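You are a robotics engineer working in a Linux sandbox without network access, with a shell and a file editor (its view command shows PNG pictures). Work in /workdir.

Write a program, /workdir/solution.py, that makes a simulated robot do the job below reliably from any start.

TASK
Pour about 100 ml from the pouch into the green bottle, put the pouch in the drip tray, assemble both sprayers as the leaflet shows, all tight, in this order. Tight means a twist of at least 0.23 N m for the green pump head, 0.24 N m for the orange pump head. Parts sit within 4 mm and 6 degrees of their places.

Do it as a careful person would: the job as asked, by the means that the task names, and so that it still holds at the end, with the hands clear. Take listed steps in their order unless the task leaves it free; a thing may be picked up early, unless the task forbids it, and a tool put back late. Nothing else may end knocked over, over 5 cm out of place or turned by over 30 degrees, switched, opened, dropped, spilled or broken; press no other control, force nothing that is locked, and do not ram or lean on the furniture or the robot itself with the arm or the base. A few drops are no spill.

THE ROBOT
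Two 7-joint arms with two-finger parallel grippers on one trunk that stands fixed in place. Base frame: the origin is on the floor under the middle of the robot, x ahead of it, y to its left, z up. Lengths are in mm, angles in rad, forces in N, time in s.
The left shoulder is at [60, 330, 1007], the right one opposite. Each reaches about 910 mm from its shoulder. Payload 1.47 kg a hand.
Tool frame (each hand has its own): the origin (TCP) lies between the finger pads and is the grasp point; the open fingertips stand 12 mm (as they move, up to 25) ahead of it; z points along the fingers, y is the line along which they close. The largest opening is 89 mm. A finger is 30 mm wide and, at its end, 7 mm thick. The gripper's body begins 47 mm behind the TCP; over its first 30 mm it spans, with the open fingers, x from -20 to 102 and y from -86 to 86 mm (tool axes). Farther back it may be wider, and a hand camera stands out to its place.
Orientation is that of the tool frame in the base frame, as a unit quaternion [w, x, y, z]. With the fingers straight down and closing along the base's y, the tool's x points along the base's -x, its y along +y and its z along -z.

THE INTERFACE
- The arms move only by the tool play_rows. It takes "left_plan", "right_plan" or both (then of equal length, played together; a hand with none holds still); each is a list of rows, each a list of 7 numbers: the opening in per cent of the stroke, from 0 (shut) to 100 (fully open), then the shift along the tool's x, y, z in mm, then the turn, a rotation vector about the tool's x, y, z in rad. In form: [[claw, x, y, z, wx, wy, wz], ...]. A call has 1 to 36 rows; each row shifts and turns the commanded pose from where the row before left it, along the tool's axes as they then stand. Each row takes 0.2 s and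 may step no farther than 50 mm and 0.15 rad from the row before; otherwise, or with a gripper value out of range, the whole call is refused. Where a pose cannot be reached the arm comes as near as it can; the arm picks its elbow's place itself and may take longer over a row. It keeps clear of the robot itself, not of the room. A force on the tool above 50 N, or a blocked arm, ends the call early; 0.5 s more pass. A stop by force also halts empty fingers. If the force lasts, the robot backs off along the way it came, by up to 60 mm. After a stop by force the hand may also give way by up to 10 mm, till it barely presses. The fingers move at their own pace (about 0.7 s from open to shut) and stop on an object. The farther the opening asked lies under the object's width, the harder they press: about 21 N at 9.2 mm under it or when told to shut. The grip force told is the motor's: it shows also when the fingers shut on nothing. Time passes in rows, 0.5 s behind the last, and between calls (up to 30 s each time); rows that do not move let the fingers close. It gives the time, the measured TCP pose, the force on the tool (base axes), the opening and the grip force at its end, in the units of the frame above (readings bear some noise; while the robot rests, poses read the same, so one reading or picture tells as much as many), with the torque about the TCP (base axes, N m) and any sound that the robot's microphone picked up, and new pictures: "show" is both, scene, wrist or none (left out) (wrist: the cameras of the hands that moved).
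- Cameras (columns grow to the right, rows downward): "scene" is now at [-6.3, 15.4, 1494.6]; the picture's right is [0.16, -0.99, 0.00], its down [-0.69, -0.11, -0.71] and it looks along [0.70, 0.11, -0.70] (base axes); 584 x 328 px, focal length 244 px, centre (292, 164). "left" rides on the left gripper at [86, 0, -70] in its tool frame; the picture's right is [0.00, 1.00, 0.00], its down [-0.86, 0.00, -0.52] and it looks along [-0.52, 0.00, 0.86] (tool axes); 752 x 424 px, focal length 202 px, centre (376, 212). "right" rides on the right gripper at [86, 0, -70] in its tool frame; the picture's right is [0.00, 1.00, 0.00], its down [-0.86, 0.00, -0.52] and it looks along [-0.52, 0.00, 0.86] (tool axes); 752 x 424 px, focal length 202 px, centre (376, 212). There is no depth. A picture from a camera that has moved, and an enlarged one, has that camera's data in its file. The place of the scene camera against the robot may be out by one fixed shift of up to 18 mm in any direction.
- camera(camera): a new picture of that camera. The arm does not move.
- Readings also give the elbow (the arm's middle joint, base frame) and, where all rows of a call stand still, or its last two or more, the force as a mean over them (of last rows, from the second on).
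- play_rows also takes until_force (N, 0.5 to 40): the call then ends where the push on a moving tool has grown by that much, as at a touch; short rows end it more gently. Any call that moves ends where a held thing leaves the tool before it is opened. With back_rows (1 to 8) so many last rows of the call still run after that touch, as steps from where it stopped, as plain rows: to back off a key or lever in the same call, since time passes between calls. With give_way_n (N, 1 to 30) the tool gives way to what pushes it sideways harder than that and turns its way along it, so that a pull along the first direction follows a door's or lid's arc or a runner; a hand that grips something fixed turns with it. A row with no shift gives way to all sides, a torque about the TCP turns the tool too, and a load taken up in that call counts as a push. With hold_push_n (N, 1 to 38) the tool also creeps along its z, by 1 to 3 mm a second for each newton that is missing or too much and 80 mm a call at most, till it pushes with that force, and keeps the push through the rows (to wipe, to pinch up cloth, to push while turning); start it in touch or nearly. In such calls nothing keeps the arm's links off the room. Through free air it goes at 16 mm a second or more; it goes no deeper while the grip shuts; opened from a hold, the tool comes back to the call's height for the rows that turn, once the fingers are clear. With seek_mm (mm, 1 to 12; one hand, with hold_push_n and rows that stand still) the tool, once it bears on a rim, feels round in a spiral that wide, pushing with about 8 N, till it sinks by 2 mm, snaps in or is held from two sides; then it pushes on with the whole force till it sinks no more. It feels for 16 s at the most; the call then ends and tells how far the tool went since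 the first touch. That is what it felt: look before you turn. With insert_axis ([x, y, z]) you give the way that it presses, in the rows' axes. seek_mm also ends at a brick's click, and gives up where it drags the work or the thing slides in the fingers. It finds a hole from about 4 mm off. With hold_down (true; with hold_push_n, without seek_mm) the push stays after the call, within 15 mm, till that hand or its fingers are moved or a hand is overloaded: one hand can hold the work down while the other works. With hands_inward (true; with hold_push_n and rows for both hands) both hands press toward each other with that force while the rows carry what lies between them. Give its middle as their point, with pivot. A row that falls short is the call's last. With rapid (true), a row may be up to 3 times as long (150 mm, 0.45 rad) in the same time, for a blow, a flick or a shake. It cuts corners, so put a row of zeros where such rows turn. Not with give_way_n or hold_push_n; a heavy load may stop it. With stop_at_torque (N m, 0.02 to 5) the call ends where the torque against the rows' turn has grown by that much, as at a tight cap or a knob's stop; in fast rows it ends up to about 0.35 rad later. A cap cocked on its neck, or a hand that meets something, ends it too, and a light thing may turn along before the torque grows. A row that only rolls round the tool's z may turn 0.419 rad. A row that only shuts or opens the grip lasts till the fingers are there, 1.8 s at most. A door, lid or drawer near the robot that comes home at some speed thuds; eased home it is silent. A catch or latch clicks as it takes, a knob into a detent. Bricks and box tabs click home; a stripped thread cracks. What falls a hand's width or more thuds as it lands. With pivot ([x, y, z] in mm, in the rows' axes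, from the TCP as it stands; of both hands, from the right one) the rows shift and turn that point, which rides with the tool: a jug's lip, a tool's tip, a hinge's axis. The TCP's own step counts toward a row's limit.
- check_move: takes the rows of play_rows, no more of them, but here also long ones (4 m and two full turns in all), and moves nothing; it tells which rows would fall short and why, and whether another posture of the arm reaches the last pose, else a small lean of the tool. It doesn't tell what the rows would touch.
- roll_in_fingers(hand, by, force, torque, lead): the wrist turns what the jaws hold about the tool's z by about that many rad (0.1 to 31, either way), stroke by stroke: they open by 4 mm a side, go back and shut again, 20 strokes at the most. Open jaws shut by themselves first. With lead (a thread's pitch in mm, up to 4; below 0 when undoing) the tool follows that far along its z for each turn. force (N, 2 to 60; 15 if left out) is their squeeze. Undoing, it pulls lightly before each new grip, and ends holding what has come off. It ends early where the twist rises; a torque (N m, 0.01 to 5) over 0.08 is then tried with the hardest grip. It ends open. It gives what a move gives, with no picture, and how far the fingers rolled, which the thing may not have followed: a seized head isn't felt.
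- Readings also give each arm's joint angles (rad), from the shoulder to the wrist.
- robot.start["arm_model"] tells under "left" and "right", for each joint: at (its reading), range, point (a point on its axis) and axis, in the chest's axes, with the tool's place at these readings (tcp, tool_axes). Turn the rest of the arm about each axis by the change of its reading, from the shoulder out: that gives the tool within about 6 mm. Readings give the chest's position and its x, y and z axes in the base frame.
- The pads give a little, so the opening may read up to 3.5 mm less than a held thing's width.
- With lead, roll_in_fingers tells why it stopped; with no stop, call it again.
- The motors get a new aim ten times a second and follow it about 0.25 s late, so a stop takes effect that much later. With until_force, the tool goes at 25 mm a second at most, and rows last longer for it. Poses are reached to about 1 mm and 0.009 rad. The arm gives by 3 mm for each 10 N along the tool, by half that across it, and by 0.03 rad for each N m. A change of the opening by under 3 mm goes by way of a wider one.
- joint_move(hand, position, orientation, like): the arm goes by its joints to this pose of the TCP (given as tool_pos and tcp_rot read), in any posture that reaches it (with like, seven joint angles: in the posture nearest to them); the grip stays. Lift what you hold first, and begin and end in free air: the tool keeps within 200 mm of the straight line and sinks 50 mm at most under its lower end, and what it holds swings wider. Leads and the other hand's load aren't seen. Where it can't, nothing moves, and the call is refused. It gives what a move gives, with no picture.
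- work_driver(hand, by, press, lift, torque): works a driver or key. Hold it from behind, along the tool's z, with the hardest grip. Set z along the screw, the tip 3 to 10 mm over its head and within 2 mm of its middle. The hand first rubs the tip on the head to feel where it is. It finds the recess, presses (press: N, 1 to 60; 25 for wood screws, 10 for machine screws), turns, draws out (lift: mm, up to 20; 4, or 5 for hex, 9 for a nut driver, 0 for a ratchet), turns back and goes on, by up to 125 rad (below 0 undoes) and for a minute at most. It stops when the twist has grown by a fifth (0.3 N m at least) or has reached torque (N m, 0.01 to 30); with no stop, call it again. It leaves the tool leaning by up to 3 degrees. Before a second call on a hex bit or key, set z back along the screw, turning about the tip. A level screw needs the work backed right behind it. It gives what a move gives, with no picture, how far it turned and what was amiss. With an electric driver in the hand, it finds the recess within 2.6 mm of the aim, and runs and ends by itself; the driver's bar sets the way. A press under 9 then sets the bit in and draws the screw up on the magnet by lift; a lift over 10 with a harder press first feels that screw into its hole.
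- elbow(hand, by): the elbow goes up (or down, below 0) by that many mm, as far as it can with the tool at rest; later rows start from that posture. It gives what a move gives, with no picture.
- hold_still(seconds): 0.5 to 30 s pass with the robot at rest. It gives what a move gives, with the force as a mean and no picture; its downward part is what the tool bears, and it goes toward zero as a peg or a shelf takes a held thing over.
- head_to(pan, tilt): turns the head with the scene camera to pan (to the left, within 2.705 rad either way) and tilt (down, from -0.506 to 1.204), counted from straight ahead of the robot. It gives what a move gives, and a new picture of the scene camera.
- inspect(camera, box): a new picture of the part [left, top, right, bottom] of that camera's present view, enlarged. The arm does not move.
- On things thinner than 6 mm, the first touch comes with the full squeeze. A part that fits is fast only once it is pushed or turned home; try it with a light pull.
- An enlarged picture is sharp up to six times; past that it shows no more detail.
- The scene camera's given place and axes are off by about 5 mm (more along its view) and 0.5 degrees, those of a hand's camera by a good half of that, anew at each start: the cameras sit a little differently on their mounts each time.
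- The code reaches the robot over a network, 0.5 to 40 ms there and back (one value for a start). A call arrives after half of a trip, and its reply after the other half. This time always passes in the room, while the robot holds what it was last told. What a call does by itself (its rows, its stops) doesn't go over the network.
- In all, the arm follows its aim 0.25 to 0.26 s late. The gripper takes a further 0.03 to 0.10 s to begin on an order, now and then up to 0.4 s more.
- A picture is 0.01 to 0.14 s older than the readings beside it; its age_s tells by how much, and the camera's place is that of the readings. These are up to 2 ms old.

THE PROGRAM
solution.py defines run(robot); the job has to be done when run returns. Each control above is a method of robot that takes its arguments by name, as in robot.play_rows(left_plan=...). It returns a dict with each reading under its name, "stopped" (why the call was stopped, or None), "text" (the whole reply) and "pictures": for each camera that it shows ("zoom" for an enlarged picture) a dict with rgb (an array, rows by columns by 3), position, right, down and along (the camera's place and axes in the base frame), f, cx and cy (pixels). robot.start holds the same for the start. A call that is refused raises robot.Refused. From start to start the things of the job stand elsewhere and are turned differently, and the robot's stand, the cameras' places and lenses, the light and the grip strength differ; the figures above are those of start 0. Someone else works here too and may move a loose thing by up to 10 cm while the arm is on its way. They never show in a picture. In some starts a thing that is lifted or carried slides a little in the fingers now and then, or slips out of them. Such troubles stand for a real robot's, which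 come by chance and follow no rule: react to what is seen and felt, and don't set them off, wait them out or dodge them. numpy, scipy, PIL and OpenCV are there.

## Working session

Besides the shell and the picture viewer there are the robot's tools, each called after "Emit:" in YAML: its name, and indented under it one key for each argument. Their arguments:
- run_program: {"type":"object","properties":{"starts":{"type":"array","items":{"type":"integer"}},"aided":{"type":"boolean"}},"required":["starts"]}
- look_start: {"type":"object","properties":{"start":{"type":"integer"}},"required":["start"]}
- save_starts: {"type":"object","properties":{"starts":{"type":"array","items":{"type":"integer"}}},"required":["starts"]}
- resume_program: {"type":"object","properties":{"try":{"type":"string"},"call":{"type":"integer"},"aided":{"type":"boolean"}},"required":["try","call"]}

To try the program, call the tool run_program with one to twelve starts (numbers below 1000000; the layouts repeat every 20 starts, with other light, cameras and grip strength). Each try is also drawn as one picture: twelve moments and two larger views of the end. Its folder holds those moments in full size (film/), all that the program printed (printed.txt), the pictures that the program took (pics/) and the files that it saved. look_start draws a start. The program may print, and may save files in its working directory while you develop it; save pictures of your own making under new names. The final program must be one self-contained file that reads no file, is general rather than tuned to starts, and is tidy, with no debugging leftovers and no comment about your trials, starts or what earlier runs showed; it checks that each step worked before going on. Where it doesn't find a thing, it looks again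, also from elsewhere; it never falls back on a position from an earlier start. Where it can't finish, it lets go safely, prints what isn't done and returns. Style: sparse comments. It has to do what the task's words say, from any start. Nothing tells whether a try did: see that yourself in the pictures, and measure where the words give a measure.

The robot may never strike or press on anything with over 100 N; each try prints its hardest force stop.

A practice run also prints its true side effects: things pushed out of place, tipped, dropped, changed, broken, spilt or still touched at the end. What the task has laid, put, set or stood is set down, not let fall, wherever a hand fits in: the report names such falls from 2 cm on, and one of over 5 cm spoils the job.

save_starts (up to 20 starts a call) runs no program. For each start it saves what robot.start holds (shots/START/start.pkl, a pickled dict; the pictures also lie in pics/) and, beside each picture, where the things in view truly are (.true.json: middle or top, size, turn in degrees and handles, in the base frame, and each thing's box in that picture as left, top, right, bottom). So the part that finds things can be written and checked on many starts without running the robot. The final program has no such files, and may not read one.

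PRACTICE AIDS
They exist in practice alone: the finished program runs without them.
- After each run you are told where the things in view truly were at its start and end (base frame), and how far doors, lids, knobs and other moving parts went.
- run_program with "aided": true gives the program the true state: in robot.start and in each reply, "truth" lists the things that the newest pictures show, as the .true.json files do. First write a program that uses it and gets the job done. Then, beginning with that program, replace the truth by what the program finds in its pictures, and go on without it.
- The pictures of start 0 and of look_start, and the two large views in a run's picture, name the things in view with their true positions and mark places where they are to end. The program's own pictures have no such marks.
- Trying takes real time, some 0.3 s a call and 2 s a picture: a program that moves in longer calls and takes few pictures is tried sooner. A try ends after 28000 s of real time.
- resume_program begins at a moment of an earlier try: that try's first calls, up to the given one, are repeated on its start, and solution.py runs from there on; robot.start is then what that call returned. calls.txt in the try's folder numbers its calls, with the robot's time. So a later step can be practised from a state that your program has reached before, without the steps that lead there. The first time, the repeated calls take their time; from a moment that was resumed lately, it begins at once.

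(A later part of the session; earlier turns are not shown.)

```bash
cd /workdir/dev/src; cat 50_hand.py
```

```text
# ---------------------------------------------------------------- moving an arm

NEAREST = 310  # the tool stays this far ahead of the trunk
TABLE_TOP = block([455, -900, TABLE - 60], [1250, 900, TABLE])
FURNITURE = [block([965, -900, TABLE], [1250, 900, 1020]),  # the leaflet stands somewhere here
             block([-200, -490, 0], [215, 490, TABLE]), block([-200, -390, 0], [115, 390, 870]),
             block([-200, -200, 0], [110, 200, 1000]), post(60, 1000, 1400), post(110, 1400, 1600),
             block([500, -900, 1520], [1250, 900, 2000])]


class Space:
    """What a hand has to keep clear of. It may come close to the ground and to `near` things."""

    def __init__(self, hand, near=(), skip=(), alone=False):
        cell = hand.cell
        skip = [*skip, *(hand.load.family() if hand.load else [])]
        things = [thing for thing in cell.things if thing not in skip]
        near = [cell.mat, *near]
        self.close = [TABLE_TOP] + solids_of(thing for thing in things if thing in near)
        self.wide = FURNITURE + solids_of(thing for thing in things if thing not in near)
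        self.wide += cell.unseen + ([] if alone else hand.other.solids())

    def gap(self, centres, radii):
        touch = clearance(centres, radii, self.close)
        return np.minimum(clearance(centres, radii, self.wide), np.where(touch < -0.3, touch + 2.3, ROOMY))


class Hand:
    def __init__(self, cell, name, start):
        self.cell, self.name = cell, name
        self.side = 1 if name == "left" else -1
        self.link = Linkage(start["arm_model"][name], start["chest position"])
        self.other = self.load = self.hold = self.grip = self.origin = self.exit = None
        self.lens, self.mount, self.grey = start["pictures"][name], np.eye(4), None
        self.pixels = np.array(np.shape(self.lens["rgb"])[1::-1], float)
        self.read(start)
        self.aim, self.opening = self.T, self.width
        self.rest = np.array([0.5 * self.side, -0.3, 0, 1.85, 0, 1.4, 0])

    def read(self, reply):
        def reading(key):
            return np.array(reply[f"{self.name}_{key}"], float)

        self.T = pose(reading("tool_pos"), Rotation.from_quat(np.roll(reading("tcp_rot"), -1)).as_matrix())
        self.q = reading("joint angles") * self.link.signs
        self.width, self.torque = float(reading("width")), reading("torque")
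        self.force = reading("mean force" if f"{self.name}_mean force" in reply else "force")
        if self.load:
            self.load.move(self.T @ self.hold)

    def frame(self, T, points):
        """Where the camera shows the points with the tool at this pose, in shares of its picture."""
        d = apply(inv(T @ LENS @ self.mount), points)
        return ([self.lens["cx"], self.lens["cy"]] + self.lens["f"] * d[..., :2] / np.maximum(d[..., 2:], 1)) / self.pixels

    def solids(self):
        return [s.moved(self.T) for s in hand_solids(self.width)] + self.link.solids(self.q)

    def balls(self):
        """Balls that cover the hand and its load, in the tool frame."""
        if not self.load:
            return hand_balls(self.width)
        extra = self.load.shape.balls
        return np.vstack([hand_balls(self.width), np.c_[apply(self.hold, extra[:, :3]), extra[:, 3]]])

    def rows(self, path):
        steps = inv(path[:-1]) @ path[1:]
        claw = np.full(len(steps), np.clip(self.opening / STROKE * 100, 0, 100))
        return np.column_stack([claw, at(steps), rotvec(steps[:, :3, :3])]).tolist()

    def play(self, *keys, step=40.0, angle=0.13, **options):
        """Move along straight legs through the key poses."""
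        path = [self.aim]
        for key in keys:
            path += list(between(legs(path[-1], key), step, angle)[1:])
        for first in range(0, len(path) - 1, 36):
            part = np.array(path[first:first + 37])
            reply = self.cell.call("play_rows", **{f"{self.name}_plan": self.rows(part)}, **options)
            cut_short = reply["stopped"] or "out of reach" in reply["text"]
            self.aim = self.T if cut_short else part[-1]
            if cut_short:
                break
        return reply

    def go(self, *keys, **options):
        reply = self.play(*keys, **options)
        if reply["stopped"]:
            raise Trouble(f"the {self.name} arm was stopped: {reply['stopped']}")
        if norm(at(self.T) - at(keys[-1])) > 8:
            self.aim = self.T
            raise NoWay(f"the {self.name} arm fell short")

    def settle(self, T):
        """Go to a pose in free air and take up what the arm falls short by."""
        self.go(T, step=15)
        if norm(at(T) - at(self.T)) > 1.3:
            self.cell.wait()
            self.aim = shifted(T, 0.8 * (at(self.T) - at(T)))
            self.go(T)

    def feel(self, shift, force, step=3.0):
        """Move slowly by this much at most, and tell whether the hand met something."""
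        start = self.aim
        met = self.play(shifted(start, shift), step=step, until_force=force)["stopped"]
        self.aim = shifted(start, unit(shift) * (unit(shift) @ (at(self.aim) - at(start))))
        return bool(met)

    def jaws(self, opening):
        self.opening = float(np.clip(opening, 0, STROKE))
        return self.play(self.aim)

    def jump(self, q):
        """Go to a posture by the joints, and tell whether the controller took the order."""
        T = self.link.tool(q)
        try:
            reply = self.cell.call(
                "joint_move", hand=self.name, position=at(T).tolist(), like=(q * self.link.signs).tolist(),
                orientation=np.roll(Rotation.from_matrix(T[:3, :3]).as_quat(), 1).tolist())
        except self.cell.robot.Refused:
            return False
        self.aim = self.T if reply["stopped"] else T
        if reply["stopped"]:
            raise Trouble(f"the {self.name} arm was stopped: {reply['stopped']}")
        return True

    def sweep(self, start, end):
        """Take the tool along a way that is straight in joint space.

        joint_move keeps to such a way only if it is short and the wrist isn't bent back.
        """
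        path = self.link.tool(np.linspace(start, end, 13))
        way = at(path)
        if end[5] > UNBENT:
            bulge = norm(way - np.linspace(way[0], way[-1], 13)).max()
            hasty = self.load and norm(np.diff(way, axis=0)).sum() > 300
            if hasty or bulge > 150 or way[:, 2].min() < way[[0, -1], 2].min() - 35:
                self.sweep(start, (start + end) / 2)
                self.sweep((start + end) / 2, end)
                return
            if self.jump(end):
                return
        rows = max(norm(np.diff(way, axis=0)).max() / 44, norm(twist(path[:-1], path[1:])).max() / 0.135)
        self.go(*self.link.tool(np.linspace(start, end, int(12 * rows) + 2)[1:]), step=49, angle=0.148)

    def rate(self, strokes, space, balls, bias=0.0, enough=6, least=2.0):
        """Cost of each stroke (a row of key poses), inf if it won't do, and its first posture.

        The likelier strokes are tried first, until enough of them are good.
        """
        centres, radii = balls[:, :3], balls[:, 3]
        slack = np.minimum(self.link.slack(strokes), strokes[..., 0, 3] - NEAREST).min(1)
        bias = bias + np.where(slack > 0, np.maximum(30 - slack, 0) / 30, np.inf)
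        order = np.argsort(bias)[:np.isfinite(bias).sum()]
        costs, firsts = np.full(len(strokes), np.inf), np.zeros((len(strokes), 7))
        for k in range(0, len(order), 48):
            if np.isfinite(costs).sum() >= enough:
                break
            some = order[k:k + 48]
            some = some[space.gap(apply(strokes[some], centres), radii).min(1) > least]
            if len(some) == 0:
                continue
            Q, comfort = self.link.postures(strokes[some, 0])
            i, j = np.nonzero(np.isfinite(comfort))
            if len(i) == 0:
                continue
            path = between(strokes[some], 12, 0.1)
            gap = space.gap(apply(path, centres), radii).min(1)[i]
            joints, sound = self.link.track(Q[i, j], between(strokes[some[i]], 50, 0.2))
            gap = np.minimum(gap, space.gap(*self.link.balls(joints)).min(1))
            comfort[i, j] += np.where(sound & (gap > least), 2 * (1 - gap / ROOMY) ** 2, np.inf)
            comfort += (0.4 if self.load else 0.1) * np.abs(Q - self.q).max(-1)
            costs[some] = bias[some] + comfort.min(1)
            firsts[some] = Q[np.arange(len(some)), comfort.argmin(1)]
        return costs, firsts

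    def begin(self, strokes, space, balls, bias=0.0, **options):
        """Travel to the start of the best of these strokes, and tell which it is."""
        costs, firsts = self.rate(strokes, space, balls, bias, **options)
        for best in np.argsort(costs)[:min(np.isfinite(costs).sum(), 5)]:
            with contextlib.suppress(NoWay):
                self.travel(firsts[best])
                return best
        raise NoWay(f"the {self.name} arm has no room or reach")

    def stopovers(self, goal, scattered):
        """Postures through which a way from here to the goal may lead."""
        anchors = np.linspace(self.q, goal, 5)
        T = self.link.tool(anchors)
        inward = unit((self.link.shoulder - at(T)) * (X + Y))
        ends = [backed(T, 50), backed(T, 110)]
        ends += [shifted(T, up * Z + back * inward) for up, back in (
            (50, 0), (110, 30), (200, 80), (300, 160), (40, 130), (130, 230))]
        nod = rot(0.6 * np.cross(Z, T[:, :3, 2]))
        ends += [pose(at(T) + up * Z, nod @ T[:, :3, :3]) for up in (30, 130)]
        starts = np.tile(T, (len(ends), 1, 1))
        joints, sound = self.link.track(np.tile(anchors, (len(ends), 1)),
                                        between(legs(starts, np.vstack(ends)), 60, 1))
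        direct = np.array([shifted(T[0], share * (at(T[-1]) - at(T[0])) + up * Z) for up in (30, 120)
                           for share in (0.2, 0.5, 0.8)])
        direct[:, :3, :3] = np.tile(T[1:4, :3, :3], (2, 1, 1))
        midway, comfort = self.link.postures(direct)
        homes = [np.append(self.rest[:n], q[n:]) for q in (self.q, goal) for n in (4, 6)]
        nodes = np.vstack([joints[sound, -1], midway[np.isfinite(comfort)], homes, self.rest])
        seeds = CHANCE.choice(np.vstack([nodes, [self.q, goal] * 15]), scattered)
        extra = seeds + CHANCE.normal(size=seeds.shape) * [0.25, 0.2, 0.25, 0.2, 0.6, 0.5, 0.6]
        return np.vstack([nodes, np.clip(extra, self.link.low + 0.15, self.link.high - 0.15)])

    def route(self, goal, margin, scattered, low):
        """Postures that lead to the goal by joint moves with this much room, or None.

        A low route keeps the tool close over the table.
        """
        space, balls = Space(self), self.balls()
        solids = space.close + space.wide
        nearest, highest = (490, 90 + max(self.T[2, 3], self.link.tool(goal)[2, 3], 900)) if low else (NEAREST, 2000)

        def gaps(Q):
            T = self.link.tool(Q)
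            return np.min([clearance(apply(T, balls[:, :3]), balls[:, 3], solids), T[:, 0, 3] - nearest,
                           clearance(*self.link.balls(Q), solids) + 8, highest - T[:, 2, 3]], 0)

        def free(a, b):
            Q = np.linspace(a, b, int(np.abs(b - a) @ [40, 40, 30, 35, 20, 20, 8]) + 3)
            gap = gaps(Q)
            ramp = np.arange(len(Q)) * 0.7 - 1.5
            if (gap < np.minimum(margin, np.minimum(gap[0] + ramp, gap[-1] + ramp[::-1]))).any():
                return False
            path = self.link.tool(np.linspace(a, b, len(Q) // 8 + 3))
            if self.load and self.load.wet:
                leans = lean(path @ self.hold)
                if leans.max() > max(leans[0], leans[-1]) + 0.2:
                    return False
            if b[5] > UNBENT:
                return True
            joints, sound = self.link.track(a[None], path[None])
            return sound[0] and np.abs(joints[0, -1] - b)[3:].max() < 0.2

        if free(self.q, goal):
            return [goal]
        nodes = self.stopovers(goal, scattered)
        nodes = np.vstack([self.q, goal, nodes[gaps(nodes) > margin]])
        lengths = 0.7 + norm(nodes[:, None] - nodes)
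        checked = set()
        while True:
            previous = csgraph.dijkstra(lengths, indices=1, return_predecessors=True)[1]
            if previous[0] < 0:
                return None
            way = [0]
            while way[-1] != 1:
                way.append(previous[way[-1]])
            for a, b in zip(way, way[1:]):
                if (a, b) not in checked and not free(nodes[a], nodes[b]):
                    lengths[b, a] = 0
                    break
                checked.add((a, b))
            else:
                return list(nodes[way[1:]])

    def travel(self, goal):
        if np.abs(goal - self.q).max() < 0.1 and norm(at(self.link.tool(goal)) - at(self.T)) < 1.5:
            return
        ways = (self.route(goal, margin, scattered, low) for low in ([True, False] if self.load else [False])
                for margin, scattered in ((18, 0), (10, 60), (6, 120)))
        way = next(filter(None, ways), None)
        if way is None:
            raise NoWay(f"the {self.name} arm finds no way")
        for start, end in zip([self.q] + way, way):
            self.sweep(start, end)

    def park(self):
        if not self.grip:
            self.travel(self.rest)

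    def clasp(self, thing, grip):
        """Move in on the thing from close by and shut the fingers, which centres it between them."""
        target, self.exit, self.grip = thing.T @ grip.T, thing.T @ grip.entry, grip
        self.settle(self.exit)
        if self.feel(at(target) - at(self.exit), 5, step=5):
            raise Trouble(f"the fingers met something on their way to the {thing}")
        self.hold = pose(apply(inv(self.T), at(target)) * (X + Z)) @ inv(grip.T)
        self.jaws(0)
        if abs(self.width - grip.width) > grip.leeway:
            raise Trouble(f"the fingers missed the {thing}")
        thing.move(self.T @ self.hold)

    def let_go(self):
        self.jaws(self.grip.opening)
        if norm(at(self.T) - at(self.aim)) > 2:  # the arm has given way
            self.aim = self.T
        self.exit = self.aim @ inv(self.grip.T) @ self.grip.entry
        self.withdraw()

    def withdraw(self):
        """Leave close quarters by the way that the hand came in."""
        if self.grip and not self.load:
            if self.opening < self.grip.opening:
                self.jaws(self.grip.opening)
            self.grip = self.hold = None
        way_out, self.exit = self.exit, None
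        if way_out is not None:
            self.go(way_out, step=15)
```

```bash
cd /workdir/dev/src; cat 60_cell.py
```

```text
# ---------------------------------------------------------------- looking

COLOURS = ("green", "orange")
STATIONS = np.array([  # x, y, bearing and dip of the left camera's looks; the right one mirrors them
    (680, 520, 45, 55), (680, 500, 0, 85), (620, 500, -40, 45), (680, 400, -60, 55), (680, 380, -20, 85),
    (680, 240, 0, 85), (680, 200, 0, 55), (680, 100, 0, 85), (680, -60, -80, 60), (620, -200, -20, 55)])
FOUND = 0.4
PICTURED = 880  # beyond this x, what looks like a part may be its picture on the leaflet
NUDGE = np.diag([1, 1, 1, 6000, 6000, 6000])
SLIDING = np.diag([1, 1, 1e5, 1e9, 1e9, 1e9])


def viewpoints(point, distances, bearings, dips, roll=0.0):
    """Tool poses from which the hand's camera sees the point clear of the fingers."""
    distance, way, dip = np.array(list(itertools.product(distances, rad(bearings), rad(dips)))).T
    sight = heading(way) * np.cos(dip)[:, None] - np.outer(np.sin(dip), Z)
    eye = pose(point - distance[:, None] * sight, axes(sight, heading(way - np.pi / 2)))
    return eye @ turn(roll * Z) @ turn(-0.38 * X) @ inv(LENS)


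def layer(top):
    return block([460, -900, TABLE], [1000, 900, top])


class Cell:
    """The robot, and what it knows of the things on the table."""

    def __init__(self, robot):
        self.robot = robot
        self.hands = left, right = [Hand(self, name, robot.start) for name in ("left", "right")]
        left.other, right.other = right, left
        self.things = [Thing(kind) for kind in ("mat", "stand", "tray", "pouch", "holder")]
        self.mat, self.stand, self.tray, self.pouch, self.holder = self.things
        self.parts = {(kind, colour): Thing(kind, colour) for kind in (
            "tube", "bottle", "head", "hood", "trigger", "nozzle") for colour in COLOURS}
        self.things += self.parts.values()
        self.unseen, self.sounds, self.missed = [layer(1010)], "", []

    def call(self, control, **arguments):
        reply = getattr(self.robot, control)(**arguments)
        self.sounds += " ".join(line for line in reply["text"].splitlines() if "heard" in line)
        for hand in self.hands:
            hand.read(reply)
        for hand in self.hands:
            if hand.load and hand.width < hand.grip.width / 3:
                lost, hand.load = hand.load, None
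                raise Slipped(f"the {lost} slipped out of the fingers")
        return reply

    def wait(self, seconds=0.5):
        self.call("hold_still", seconds=seconds)

    def park(self):
        for hand in sorted(self.hands, key=lambda hand: -hand.T[2, 3]):
            hand.park()

    def carrier(self, thing):
        return next((hand for hand in self.hands if hand.load is thing), None)

    def loose(self):
        return [t for t in self.things if t.patches and not (t.parent or t.riders or self.carrier(t))]

    def screens(self, *but):
        but = [self.mat, self.tray, *(piece for thing in but for piece in thing.pieces)]
        return solids_of(thing for thing in self.things if thing not in but)

    def ground(self, point):
        if self.holder.riders and (np.abs(apply(inv(self.holder.T), point) - 100 * Z) < [120, 42, 62]).all():
            return MAT + 38
        return MAT if (np.abs(apply(inv(self.mat.T), point)[:2]) < [170, 440]).all() else TABLE

    def photo(self, hand, points=None, box=(0, 0, 1, 1)):
        """A picture zoomed in on the points, or else on a box given in shares of the whole view."""
        self.wait()
        if not hand.grip and norm(hand.force) > 6:
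            raise Trouble(f"the {hand.name} hand touches something")
        if points is not None:
            shares = hand.frame(hand.T, np.vstack([points + 25 * v for v in (X, Y, Z, -X, -Y, -Z)]))
            half = np.clip(np.ptp(shares, axis=0).max(), 1 / 6, 1) / 2
            middle = np.clip((shares.min(0) + shares.max(0)) / 2, half, 1 - half)
            box = np.append(middle - half, middle + half)
        box = (box * np.tile(hand.pixels, 2)).tolist()
        picture = self.robot.inspect(camera=hand.name, box=box)["pictures"]["zoom"]
        fingers = [solid.moved(hand.T) for solid in hand_solids(hand.width)[:4]]
        return View(picture, hand, fingers + hand.other.solids())

    def tour(self, scatter):
        views = []
        for hand in self.hands:
            if hand.load:
                continue
            for x, y, way, dip in STATIONS + scatter * CHANCE.normal(size=STATIONS.shape) * [50, 70, 20, 8]:
                eyes = viewpoints(np.array([x, y * hand.side, MAT]), (520, 480, 570),
                                  [way * hand.side], (dip, dip - 10, dip + 10))
                with contextlib.suppress(NoWay):
                    hand.begin(eyes[:, None], Space(hand), hand.balls(), 2.0 * np.arange(len(eyes)))
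                    views.append(self.photo(hand, box=(0.222, 0, 0.778, 0.556)))
            hand.park()
        return views

    def first_sight(self, views):
        calibrate(views, self.hands)
        bare = FLOOR_PLAN[28:115:5, 150:350:5].reshape(-1, 3) + MAT * Z
        for hand in self.hands:
            hand.grey = np.nanmedian(np.vstack([v.sample(v.rgb, bare) for v in views if v.hand is hand]), 0)
        T, quality = find_mat(views)
        if quality < 0.5:
            raise Trouble("the mat is not to be seen")
        self.mat.T = T

    def locate(self, thing, views, lost, least):
        screens = self.screens(*lost)
        places = [spot for spot in spots(thing, views, 38) if self.ground(spot) > MAT][:3] + [*spots(thing, views)]
        places.sort(key=lambda spot: spot[0] > PICTURED)
        free = (spot for spot in places if all(s.distance(spot) > 6 for s in screens))
        best = least
        for count, spot in enumerate(itertools.islice(free, 20)):
            T, quality, _ = recognise(thing, spot, views, screens, self.ground(spot))
            quality -= 0.15 * (spot[0] > PICTURED)
            if quality > best:
                thing.T, best = T, quality
            if count >= 3 and best > 0.52:
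                break
        if best > least:
            lost.remove(thing)

    def survey(self):
        """Look over the whole table, from ever new places, until all loose things are found."""
        self.park()
        self.unseen, views = [layer(1010)], []
        tubes = [self.parts["tube", colour] for colour in COLOURS]
        for attempt in range(4):
            views += self.tour(scatter=attempt > 0 or self.mat.T is not None)
            if self.mat.T is None:
                self.first_sight(views)
            lost = self.loose()
            for thing in self.loose():
                for shape in [thing.kind] + ["fallen tube"] * (thing in tubes and self.stand.T is not None):
                    if thing in lost:
                        thing.look_like(SHAPES[shape])
                        self.locate(thing, views, lost, FOUND + 0.04 - 0.05 * attempt)
                if thing in tubes and all(tube.shape.perch and tube not in lost and not tube.parent for tube in tubes):
                    a, b = (at(tube.T) * (X + Y) for tube in tubes)
                    self.stand.T = upright((a + b) / 2 + MAT * Z, bearing(b - a))
            if not self.tray.riders:
                self.tray.T, quality = find_tray(views, self.screens(*lost))
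                lost += [self.tray] * (quality < 0.3)
            if not lost:
                self.unseen = []
                return
        raise Trouble("could not find the " + ", the ".join(map(str, lost)))

    def clutter(self, eyes, thing, arm):
        """How badly, from each eye, the thing is hidden or runs together with others of its colour."""
        points = CHANCE.choice(apply(thing.T, thing.outline), 24)
        alike = solids_of(other for other in self.things if other not in (*thing.pieces, thing.parent, self.holder)
                          and thing.patches[0][0] in [hue for hue, _ in other.patches])
        merged = blocked(eyes, 3 * points - 2 * eyes, alike).any(1)
        hue, pale = thing.patches[-1]
        if hue == "white" and not self.carrier(thing):
            sight = apply(thing.T, pale[::3]) - eyes
            behind = eyes + sight * (TABLE - eyes[..., 2:]) / np.minimum(sight[..., 2:], -1)
            bright = solids_of(other for other in self.things if other.kind in ("tray", "pouch", "bottle", "head")
                               and other not in (thing, thing.parent))
            merged |= ((np.abs(behind[..., 0] - 710) > 235) | blocked(eyes, behind, bright)).any(1)
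        return 12 * blocked(eyes, points, self.screens(thing) + arm).mean(1) + 5 * merged

    def closeups(self, hand, *things):
        """Pictures of the things, each from a side that hasn't been seen yet."""
        points = np.vstack([apply(thing.T, thing.outline) for thing in things])
        centre = (points.min(0) + points.max(0)) / 2
        eyes = viewpoints(centre + np.ptp(points[:, 2]) / 6 * Z, (230, 310, 420, 560),
                          np.arange(-150, 151, 25), (12, 25, 38, 52, 70))
        places = at(eyes @ LENS)
        sides = unit(places - centre)
        bias = norm(places - centre) / 60 + 4 * np.abs(sides[:, 2] - 0.55)
        bias += 10 * (np.abs(hand.frame(eyes, points) - 0.5).max((1, 2)) > 0.47)
        bias += sum(self.clutter(places[:, None], thing, hand.other.solids()) for thing in things)
        if things[0] is hand.other.load and things[0].kind in ("pouch", "trigger"):  # a swing shows from the side
            bias -= 8 * np.abs(sides @ hand.other.T[:3, 1])
        for _ in range(6):
            space = Space(hand)
            space.wide.append(layer(MAT + 45))
            best = hand.begin(eyes[:, None], space, hand.balls(), bias, enough=12, least=15)
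            alike = sides @ sides[best]
            bias = bias + 16 * np.maximum(np.abs(alike + 0.1) - 0.6, 0) + 8 * (alike > 0.96)
            yield self.photo(hand, points)

    def study(self, thing):
        """Find out exactly how a loose thing stands or lies."""
        spot = apply(thing.T, thing.patches[0][1].mean(0))
        hand = self.hands[int(spot[1] < 0)]
        hand.other.park()
        thing.views = []
        for view in self.closeups(hand, thing):
            thing.views.append(view)
            if len(thing.views) >= 3:
                T, quality, lead = recognise(thing, spot, thing.views, self.screens(thing), self.ground(spot))
                if quality < 0.15 or quality > FOUND and lead > 0.04:
                    break
        if quality < 0.3:
            raise Trouble(f"the {thing} is not where it was")
        thing.T = T

    def refine(self, thing, views, stiffness, slack=8, moves=np.eye(4)[None], least=0.25):
        """Correct the thing's pose if the views show it about there, and tell whether they do.

        It may also have made one of the moves, of which the first is the likeliest.
        """
        poses, quality = align(thing, moves @ thing.T, views, np.geomspace(slack, 3, 8), self.screens(thing), stiffness)
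        quality[1:] -= 0.12
        if quality.max() > least:
            thing.move(poses[quality.argmax()])
        return quality.max() > least

    def restudy(self, hand, thing):
        """Measure again where a seated thing is."""
        thing.views, before = [], thing.T
        turns = about(at(before), np.outer(rad(np.arange(0, 360, 20)), Z))
        for least, view in zip(np.linspace(0.6, 0.3, 6), self.closeups(hand, thing)):
            thing.views.append(view)
            if len(thing.views) >= 2 and self.refine(thing, thing.views, RESTING, 12, turns, least):
                if thing.kind == "head" and norm(twist(before, thing.T)) < 0.08:
                    thing.move(pose(at(thing.T), before[:3, :3]))  # the fingers have set its bearing more exactly
                    self.refine(thing, thing.views, SLIDING, 4)
                return
        raise Trouble(f"the {thing} is not where it was")

    def confirm(self, hand, thing):
        """Have a last look, just before a grasp, whether things are still in their places."""
        view = self.photo(hand)
        for other in self.loose():
            if other.kind != "tube" and self.missed.count(other) < 2 and is_gone(other, view, self.screens(other)):
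                self.missed.append(other)
                raise Trouble(f"the {other} has been moved")
        if thing.kind == "tube":  # white doesn't show in the hand's shadow
            return
        closer = self.photo(hand, apply(thing.T, thing.outline))
        for view in itertools.islice(itertools.chain([closer], self.closeups(hand.other, thing)), 5):
            if align(thing, thing.T[None], [view], (4, 3), self.screens(thing), 5 * NUDGE)[1][0] > 0.3:
                self.refine(thing, thing.views + [view], RESTING if lean(thing.T) < 0.02 else NUDGE, 4)
                return
        raise Trouble(f"the {thing} has been moved")

    def examine(self, hand, *others):
        """See with both cameras how the load sits in the fingers. Gives views that also show the others."""
        thing, pinch, R = hand.load, apply(hand.T, 15 * Z), np.kron(np.eye(2), hand.T[:3, :3])
        R[3:, :3] = np.cross(pinch - thing.middle(), R[:3, :3].T).T
        pinched = R @ (NUDGE * [1.5, 30, 1.5, 100, 1.5, 100]) @ R.T
        stiffness, least = (NUDGE / 20, 0.55) if thing is self.pouch else (pinched, 0.2)
        swings = about(pinch, np.outer(rad([0, 15, -15, 30, -30, 45, -45]), hand.T[:3, 1]))
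        views = [self.photo(hand, apply(thing.T, thing.outline))]
        for view in self.closeups(hand.other, thing, *others):
            views.append(view)
            if len(views) >= 3 and self.refine(thing, views, stiffness, 24, swings, least):
                hand.hold = inv(hand.T) @ thing.T
                return views[1:]
        raise Trouble(f"the {thing} is not to be seen in the fingers")
```

```bash
cd /workdir/dev/src; cat 70_grips.py
```

```text
# ---------------------------------------------------------------- handling

DOWN = np.diag([1.0, -1.0, -1.0])


class Grip:
    """The tool's pose in a thing's frame. Only a grip that `fits` leaves the thing free to be used."""

    def __init__(self, T, width, bias=0.0, fits=False, spare=16, leeway=4, entry=None):
        self.T, self.width, self.bias, self.fits, self.leeway = T, width, bias, fits, leeway
        self.opening = min(width + spare, STROKE)
        self.entry = backed(T, 45) if entry is None else entry

    def strokes(self, poses, moves):
        """Key poses to go in on a thing at each of the poses and then to move it."""
        return legs(poses @ self.entry, *(move @ poses @ self.T for move in (np.eye(4), *moves)))


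def pinch(point, width, yaw, tilt, bite, floor=-np.inf, fallen=0):
    """The tool pose whose fingertips, or their lower corners, reach just past a point."""
    R = rot(rad(yaw) * Z) @ rot(-rad(fallen + tilt) * Y) @ DOWN
    aside = np.clip(np.sin(rad(2 * tilt)) / 0.7, -1, 1) * max(15 - bite, 0)
    T = pose(point + aside * R[:, 0] - (tip(width) - bite) * R[:, 2], R)
    lowest = apply(T, [[-15, 0, tip(width)], [15, 0, tip(width)]])[:, 2].min()
    return shifted(T, max(floor - lowest, 0) * Z)


def pinches(point, width, yaws, tilts, bite, floor=-np.inf, **options):
    return [Grip(pinch(point, width, yaw, tilt, bite, floor), width, abs(tilt) / 60 + width / 30, **options)
            for yaw in yaws for tilt in sorted({*tilts, *np.negative(tilts)})]


def rescues(point, width, yaws, falls, bite):
    return [Grip(pinch(point, width, yaw, tilt, bite, fallen=fallen), width, abs(tilt) / 25 + width / 30)
            for yaw in yaws for fallen in falls for tilt in (0, 25, -25)]


def pouch_grip(x, z, tilt, roll, width, bias, fits):
    T = pose([x, 0, z], rot(-rad(tilt) * Y) @ DOWN @ rot(rad(roll) * Z))
    return Grip(T, width, bias, fits, spare=50, leeway=9, entry=backed(T, 75))


def holder_grip(x, yaw, tilt):
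    T = pinch([x, 0, 20], 22, yaw, tilt, 10)
    return Grip(T, 18, abs(tilt - 30) / 30, True, spare=22, entry=shifted(T, 50 * Z))


ACROSS, ALONG = (0, 180), (90, 270)
GRIPS = {
    "pouch": [pouch_grip(-30, 91, 85, 0, 43, 0, True), pouch_grip(-30, 110, 70, 180, 40, 0.3, True),
              pouch_grip(-38, 105, 55, 180, 36, 1, True), pouch_grip(-52, 110, 38, 180, 32, 4, True)]
    + [pouch_grip(x, z, tilt, roll, width, 2, False) for roll in (0, 180)
       for x, z, tilt, width in ((-10, 212, 0, 18), (-45, 205, 20, 15), (22, 200, -25, 18))],
    "holder": [holder_grip(x, yaw, tilt) for x in (-109, 109) for yaw in ALONG for tilt in (25, 35, 45)],
    "bottle": pinches([0, 0, 140], 33.6, [0], (0, 20, 40, 55), 8, 132, fits=True, spare=20),
    "tube": pinches([0, 0, 150], 13, [0], (0, 20, 35), 5, 145.5, fits=True),
    "head": pinches([0, 0, 44], 16, ACROSS, [0], 9, fits=True) + pinches([0, 0, 44], 16, ACROSS, (25, 50), 9, 26)
    + pinches([10, 0, 43], 64, ALONG, (0, 30, 55), 5),
    "trigger": pinches([-30, 0, 6], 19, [180], [0], 3, fits=True) + pinches([-21, 0, 6], 19, ACROSS, (20, 40), 3)
    + pinches([-11, 0, 6], 19, ACROSS, [0], 3) + pinches([0, 0, 6], 63, ALONG, (0, 15, 30, 45), 3),
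    "nozzle": pinches([0, 0, 10], 18, [0], [0], 4, fits=True) + pinches([0, 0, 18], 18, [0], [90], 5, fits=True)
    + pinches([0, 0, 8], 18, [0], (20, 40), 4)
    + [Grip(pinch([x * side, 0, z], 18, 0, tilt * side, 15), 18, 2)
       for x, z, tilt in ((-9, -6, 135), (-14, 18, 45)) for side in (-1, 1)],
    "hood": pinches([0, 0, 14], 23, ACROSS, (0, 20), 4, fits=True)
    + pinches([0, 0, 13], 23, ACROSS, [40], 5) + pinches([0, 0, 9], 60, ALONG, (0, 25, 45), 4),
}
RESCUES = {  # grips for a thing that has fallen over, from which the other hand can take it
    "bottle": rescues([0, 0, 60], 52, [0], (90, -90), 8),
    "tube": rescues([0, 0, 95], 6, [0], (85, -85), 5),
    "head": rescues([0, 0, 11], 42, ALONG, (111, -111), 8) + rescues([0, 0, 11], 42, ACROSS, (90, -90), 8),
    "trigger": rescues([8, 0, 3], 13, ACROSS, [180], 4) + rescues([0, 0, 6], 63, ALONG, (90, -90), 4),
    "hood": rescues([0, 0, 3], 23, ACROSS, [180], 3) + rescues([0, 0, 9], 60, ALONG, (90, -90, 180), 5),
}
BODY_GRIPS = [Grip(pinch([0, 0, 86], 52, 0, tilt, 12), 52, spare=28) for tilt in (84, -57)]
HOODED_GRIPS = pinches([-2, 0, 47], 23, ACROSS, [0], 6)
HEAD_GRIPS = [Grip(pinch([-6, 0, 44], 16, 180, tilt, 9, 26), 16, abs(tilt) / 40) for tilt in (0, -20, -40)]
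NIPS = {  # a part's width, and points at which it can be pinched when it lies in an awkward place
    "head": (16, [(-16, 0, 44), (0, 0, 44), (18, 0, 44)]),
    "hood": (23, [(-22, 0, 12), (-15, 0, 17), (0, 0, 18), (15, 0, 18), (24, 0, 17)]),
    "trigger": (16, [(-26, 0, 6), (-17, 0, 6), (22, 0, 6)]),
    "nozzle": (18, [(0, 0, 9)]),
}
ROLLING_NIPS = {"bottle": (52, np.outer([25, 60, 95], Z)), "tube": (6, np.outer([20, 50, 80, 105], Z)),
                "head": (42, [11 * Z]), "nozzle": (18, [8 * Z])}


def options(hands, grips):
    return list(itertools.product(hands, grips))


def grips_for(thing):
    return GRIPS[thing.kind] + RESCUES.get(thing.kind, []) * bool(lean(thing.T) > 0.7)


def lifting(thing):
    return [pose(Z * (152 if thing.shape.perch else 45))]


class Use:
    """Ways (rows of a thing's key poses) that would do a job, with a bias for each hand and way.

    `helper` may give the pose that the other hand has to take with each way.
    """

    def __init__(self, cell, thing, ways, bias=0.0, near=(), skip=(), any_grip=False, lets_go=True):
        self.ways, self.near, self.skip = ways, near, [thing, *skip]
        self.any_grip, self.lets_go, self.helper = any_grip, lets_go, None
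        balls = thing.shape.balls
        room = clearance(apply(between(ways, 20, 0.3), balls[:, :3]), balls[:, 3],
                         FURNITURE + cell.screens(*near, *self.skip)).min(1)
        self.bias = {hand: bias + np.where(room > 3, 1 - room / ROOMY, np.inf) for hand in cell.hands}

    def task(self, hand, grip, held, alone):
        strokes, balls, bias = self.ways @ held, hand_balls(grip.opening), self.bias[hand]
        if self.helper is not None:
            room = clearance(apply(inv(self.helper) @ strokes[:, -1], balls[:, :3]), balls[:, 3], hand_solids(30))
            bias = np.where((room > 3) & (strokes[:, -1, 2, 2] > -0.3), bias, np.inf)
        if self.lets_go:
            strokes = np.concatenate([strokes, strokes[:, -1:] @ inv(grip.T) @ grip.entry], 1)
        return strokes, Space(hand, self.near, self.skip, alone), balls, bias

    def costs(self, hand, grip):
        if not (grip.fits or self.any_grip):
            return np.full(len(self.ways), np.inf)
        return hand.rate(*self.task(hand, grip, grip.T, True), enough=3, least=4)[0]

    def begin(self, hand):
        """Carry the load to the start of the best way, and give that way."""
        hand.other.park()
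        best = hand.begin(*self.task(hand, hand.grip, inv(hand.hold), False), least=0)
        hand.exit = hand.aim
        return self.ways[best]


def lowering(poses, height=45):
    return legs(shifted(poses, height * Z), shifted(poses, 6 * Z))


class Handler(Cell):
    """Picks things up and sets them down."""

    setbacks = 0

    def whim(self, count):
        """Some chance in the choices after a setback, so as not to try the same again."""
        return CHANCE.uniform(0, 2, count) * self.setbacks

    def reach(self, hand, grip, thing, poses, moves, near=(), alone=True):
        """Cost of gripping the thing at each of the poses and moving it."""
        strokes = grip.strokes((poses[:, None] @ thing.shape.spins).reshape(-1, 4, 4), moves)
        bias = np.where(strokes[:, 1, 2, 2] < 0, grip.bias, np.inf)
        space = Space(hand, near, thing.family(), alone)
        costs = hand.rate(strokes, space, hand_balls(grip.opening), bias, enough=np.inf)[0]
        return costs.reshape(len(poses), -1).min(1)

    def holds(self, thing):
        """The cost of each hand and grip that can pick the thing up."""
        costs = {choice: self.reach(*choice, thing, thing.T[None], lifting(thing))[0]
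                 for choice in options(self.hands, grips_for(thing))}
        return {choice: cost for choice, cost in costs.items() if np.isfinite(cost)}

    def nips(self, thing):
        """Likewise for the best grips that are off centre or askew."""
        rolls = thing.kind in ROLLING_NIPS and abs(thing.T[2, 2]) < 0.7
        if not rolls and thing.kind not in NIPS:
            return {}
        width, points = (ROLLING_NIPS if rolls else NIPS)[thing.kind]
        up = thing.T[2, :3] if lean(thing.T) > 0.7 else Z
        point, edge, yaw, roll, tilt = map(np.array, zip(*itertools.product(
            points, (-9, 0, 9), rad(range(0, 360, 15)), rad([-10, 0, 10]), rad(range(-70, 71, 10)))))
        T = (pose(point, axes(up, Z if rolls else X)) @ upright(0 * Z, yaw) @ turn(np.outer(roll, X))
             @ turn(np.outer(tilt, Y)) @ pose(np.outer(edge, X) + (tip(width) - 4) * Z, DOWN))
        askew = np.abs(np.sin(yaw)) * (rolls or not thing.shape.is_round)
        bias = np.where(askew < 0.55, 4 * askew, np.inf) + 9 * np.abs(roll)
        bias += (np.abs(edge) + np.abs(point[:, 0])) / 25 + self.whim(len(T))
        strokes, found = Grip(T, width).strokes(thing.T, lifting(thing)), {}
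        for hand in self.hands:
            costs = hand.rate(strokes, Space(hand, alone=True), hand_balls(width + 32), bias, 20, 2.5)[0]
            if np.isfinite(costs.min()):
                found[hand, Grip(T[costs.argmin()], width + 6, spare=26, leeway=13)] = costs.min()
        return found

    def seize(self, hand, grip, thing, moves=(), near=()):
        hand.jaws(grip.opening)
        poses = thing.T @ thing.shape.spins
        thing.T = poses[hand.begin(grip.strokes(poses, moves), Space(hand, near, thing.family()),
                                   hand.balls(), enough=np.inf, least=1)]
        if not thing.parent and not self.carrier(thing):
            self.confirm(hand, thing)
            hand.other.park()
        hand.clasp(thing, grip)

    def hold_on(self, choices, thing, moves=(), near=(), alone=False):
        """Grip a seated thing with the best of these hands and grips."""
        costs = [self.reach(*choice, thing, thing.T[None], moves, near, alone)[0] for choice in choices]
        hand, grip = choices[np.argmin(costs)]
        if alone:
            hand.other.park()
        self.seize(hand, grip, thing, moves, near)
        return hand

    def pick(self, hand, grip, thing):
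        if hand.load is not thing:
            hand.other.park()
            self.seize(hand, grip, thing, lifting(thing))
            hand.load, hand.origin, hand.exit = thing, thing.T, lifting(thing)[0] @ hand.aim
            hand.withdraw()

    def offer(self, hand, use, *others):
        """Carry the load to the start of a way and examine it. Choose anew if it has swung in the fingers."""
        for _ in range(3):
            way, before = use.begin(hand), hand.hold
            views = [] if hand.load.kind == "tube" else self.examine(hand, *others)  # a tube is as white as the walls
            if norm(twist(before, hand.hold)) < 0.12:
                break
        for other in others:
            stiffness = SLIDING if other.kind == "head" else RESTING + NUDGE
            if not (views and self.refine(other, views, stiffness, least=0.35)):
                self.restudy(hand.other, other)
        return way

    def set_down(self, hand, use):
        thing = hand.load
        above, goal = self.offer(hand, use) if thing.kind in ("pouch", "bottle") else use.begin(hand)
        goal = shifted(goal, -6 * Z)
        hand.other.park()
        hand.settle(above @ inv(hand.hold))
        if not hand.feel(at(goal) - at(above) - 12 * Z, 2.5, step=2.5) or thing.T[2, 3] > goal[2, 3] + 12:
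            raise Trouble(f"the {thing} does not come to rest where it should")
        hand.load, thing.T = None, goal
        hand.let_go()

    def free_spots(self, thing, home, avoid=()):
        """Roomy places on the mat, those near home first."""
        grid = apply(self.mat.T, np.mgrid[-130:131:15, -400:401:20, 14:15].reshape(3, -1).T)
        grid = grid[grid[:, 0] > grid[:, 0].min() + (25 if thing is self.pouch else -1)]
        room = np.min([solid.distance(grid) - (35 if solid.extent()[2] > 35 else 0)
                       for solid in [*self.screens(thing), *self.tray.solids(), *avoid]], 0)
        far = np.min([norm((grid - hand.link.shoulder)[:, :2]) for hand in self.hands], 0)
        score = np.minimum(room, 70) - norm(grid[:, :2] - home) / 5 - np.maximum(far - 660, 0)
        score[room < 25] = -np.inf
        while np.isfinite(score.max()):
            spot = grid[score.argmax()]
            score[norm(grid - spot) < 45] = -np.inf
            yield spot

    def standing(self, thing, places):
        """The use of standing the thing upright in one of the first of these places."""
        poses = [thing.resting(attitudes((0 * X, 12)), spot, MAT) for spot in itertools.islice(places, 8)]
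        if not poses:
            raise Trouble(f"there is no room for the {thing}")
        return Use(self, thing, lowering(np.vstack(poses)), np.repeat(np.arange(len(poses)), 12), any_grip=True)

    def stepping_stone(self, thing, holds, worth):
        """With which of the holds the thing should be set down, and how, to get a better one."""
        choices = list(dict.fromkeys([*holds, *options(self.hands, grips_for(thing))]))
        now, later = np.array([(holds.get(choice, np.inf), worth(choice)) for choice in choices]).T
        orientations = thing.shape.stances
        if thing.wet or lean(thing.T) < 0.7 and thing.kind != "nozzle":
            orientations = orientations[orientations[:, 2, 2] > 0.9]
        plans = []
        for spot in itertools.islice(self.free_spots(thing, [590, 0]), 10):
            poses = thing.resting(orientations, spot, MAT)
            get, put = (np.array([self.reach(*choice, thing, shifted(poses, z * Z), lifting(thing))
                                  for choice in choices]) for z in (0, 6))
            get += 8 * (poses[:, 2, 2] < 0.9) + Use(self, thing, lowering(poses)).bias[self.hands[0]]
            onward = (get + later[:, None]).min(0)
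            onward = np.minimum(onward, 15 + (get + (put + onward).min(1)[:, None]).min(0))
            total = now[:, None] + put + onward
            i, j = np.unravel_index(total.argmin(), total.shape)
            plans.append((total[i, j], i, poses[j]))
            if total[i, j] < 12 + 6 * len(plans):
                break
        cost, i, T = min(plans, key=lambda plan: plan[0], default=(np.inf, 0, None))
        if np.isinf(cost):
            raise Trouble(f"no hand can get hold of the {thing}")
        return choices[i], Use(self, thing, lowering(T @ thing.shape.spins), any_grip=True)

    def handing(self, thing, hand, grip, worth):
        """The cost of passing the thing on from this grip, the other hand's grip, and where they meet."""
        side = hand.side
        y, z, way, dip, roll = np.array(list(itertools.product(
            (-200, 0, 200), (930, 1070), rad([60, 90, 120]) * side, rad([0, 25, 50]), rad(range(0, 360, 30))))).T
        tools = (upright(np.c_[0 * y + 570, y, z], way) @ turn(np.outer(np.pi / 2 + dip, Y)) @ upright(0 * Z, roll))
        takers = sorted((g for g in GRIPS[thing.kind] if g.T[2, 2] < -0.9),
                        key=lambda g: min(worth((hand.other, g)), 12) + 9 * g.bias)
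        for taker, spun in itertools.product(takers, thing.shape.spins[::3]):
            balls, poses = hand_balls(taker.opening), tools @ inv(spun @ taker.T)
            room = min(clearance(apply(inv(grip.T) @ spun @ taker.T, balls[:, :3]), balls[:, 3], hand_solids(width))
                       for width in (grip.width, grip.opening))
            if room < 2.5:
                continue
            facing = -side * (poses @ grip.T)[:, 1, 2]
            bias = np.where(facing > 0.45, z / 100 + np.abs(y) / 200 - 9 + self.whim(len(y)), np.inf)
            for arm, held, T in ((hand, grip, poses), (hand.other, taker, poses @ spun)):
                bias = arm.rate(held.strokes(T, ()), Space(arm, skip=[thing], alone=True), hand_balls(held.opening),
                                bias, 60, 15)[0]
            if np.isfinite(bias.min()):
                return bias.min(), taker, Use(self, thing, poses[[bias.argmin()], None], any_grip=True)
        return np.inf, None, None

    def pass_on(self, hand, grip, meeting):
        thing, taker = hand.load, hand.other
        self.offer(hand, meeting)
        self.seize(taker, grip, thing)
        taker.load, taker.origin, taker.exit, hand.load = thing, hand.origin, None, None
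        hand.let_go()

    def take(self, thing, use, then=None):
        """Get the thing into a hand with a grip that suits the use, and if possible the next one."""
        @functools.cache
        def worth(choice):
            if choice[1] in RESCUES.get(thing.kind, ()):
                return 5 + self.handing(thing, *choice, worth)[0]
            return use.costs(*choice).min() + (min(then.costs(*choice).min(), 7) if then else 0)

        for _ in range(5):
            hand = self.carrier(thing)
            if not hand:
                self.study(thing)
            holds = {(hand, hand.grip): 0} if hand else self.holds(thing) or self.nips(thing)
            costs = [cost + worth(choice) for choice, cost in holds.items()] + self.whim(len(holds))
            if np.isfinite(costs).any():
                hand, grip = list(holds)[costs.argmin()]
                self.pick(hand, grip, thing)
                if grip not in RESCUES.get(thing.kind, ()):
                    return hand
                self.pass_on(hand, *self.handing(thing, hand, grip, worth)[1:])
                continue
            best = min(map(worth, options(self.hands, GRIPS[thing.kind])))
            if thing.shape.perch or not holds or np.isinf(best):
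                break
            (hand, grip), stone = self.stepping_stone(thing, holds, worth)
            self.pick(hand, grip, thing)
            self.set_down(hand, stone)
        raise Trouble(f"no hand can bring the {thing} to its place")

    def bring(self, thing, use):
        self.set_down(self.take(thing, use), use)

    def put_aside(self, thing, reserved):
        home = [600, np.copysign(270, thing.T[1, 3])]
        self.bring(thing, self.standing(thing, self.free_spots(thing, home, reserved)))

    def gather(self, reserved):
        """Fetch the parts that would be hard to get at once this space is filled."""
        for thing in self.loose():
            if thing.kind in NIPS:
                self.unseen = reserved
                stranded = not self.holds(thing)
                self.unseen = []
                if stranded and (self.holds(thing) or self.nips(thing)):
                    self.put_aside(thing, reserved)
```

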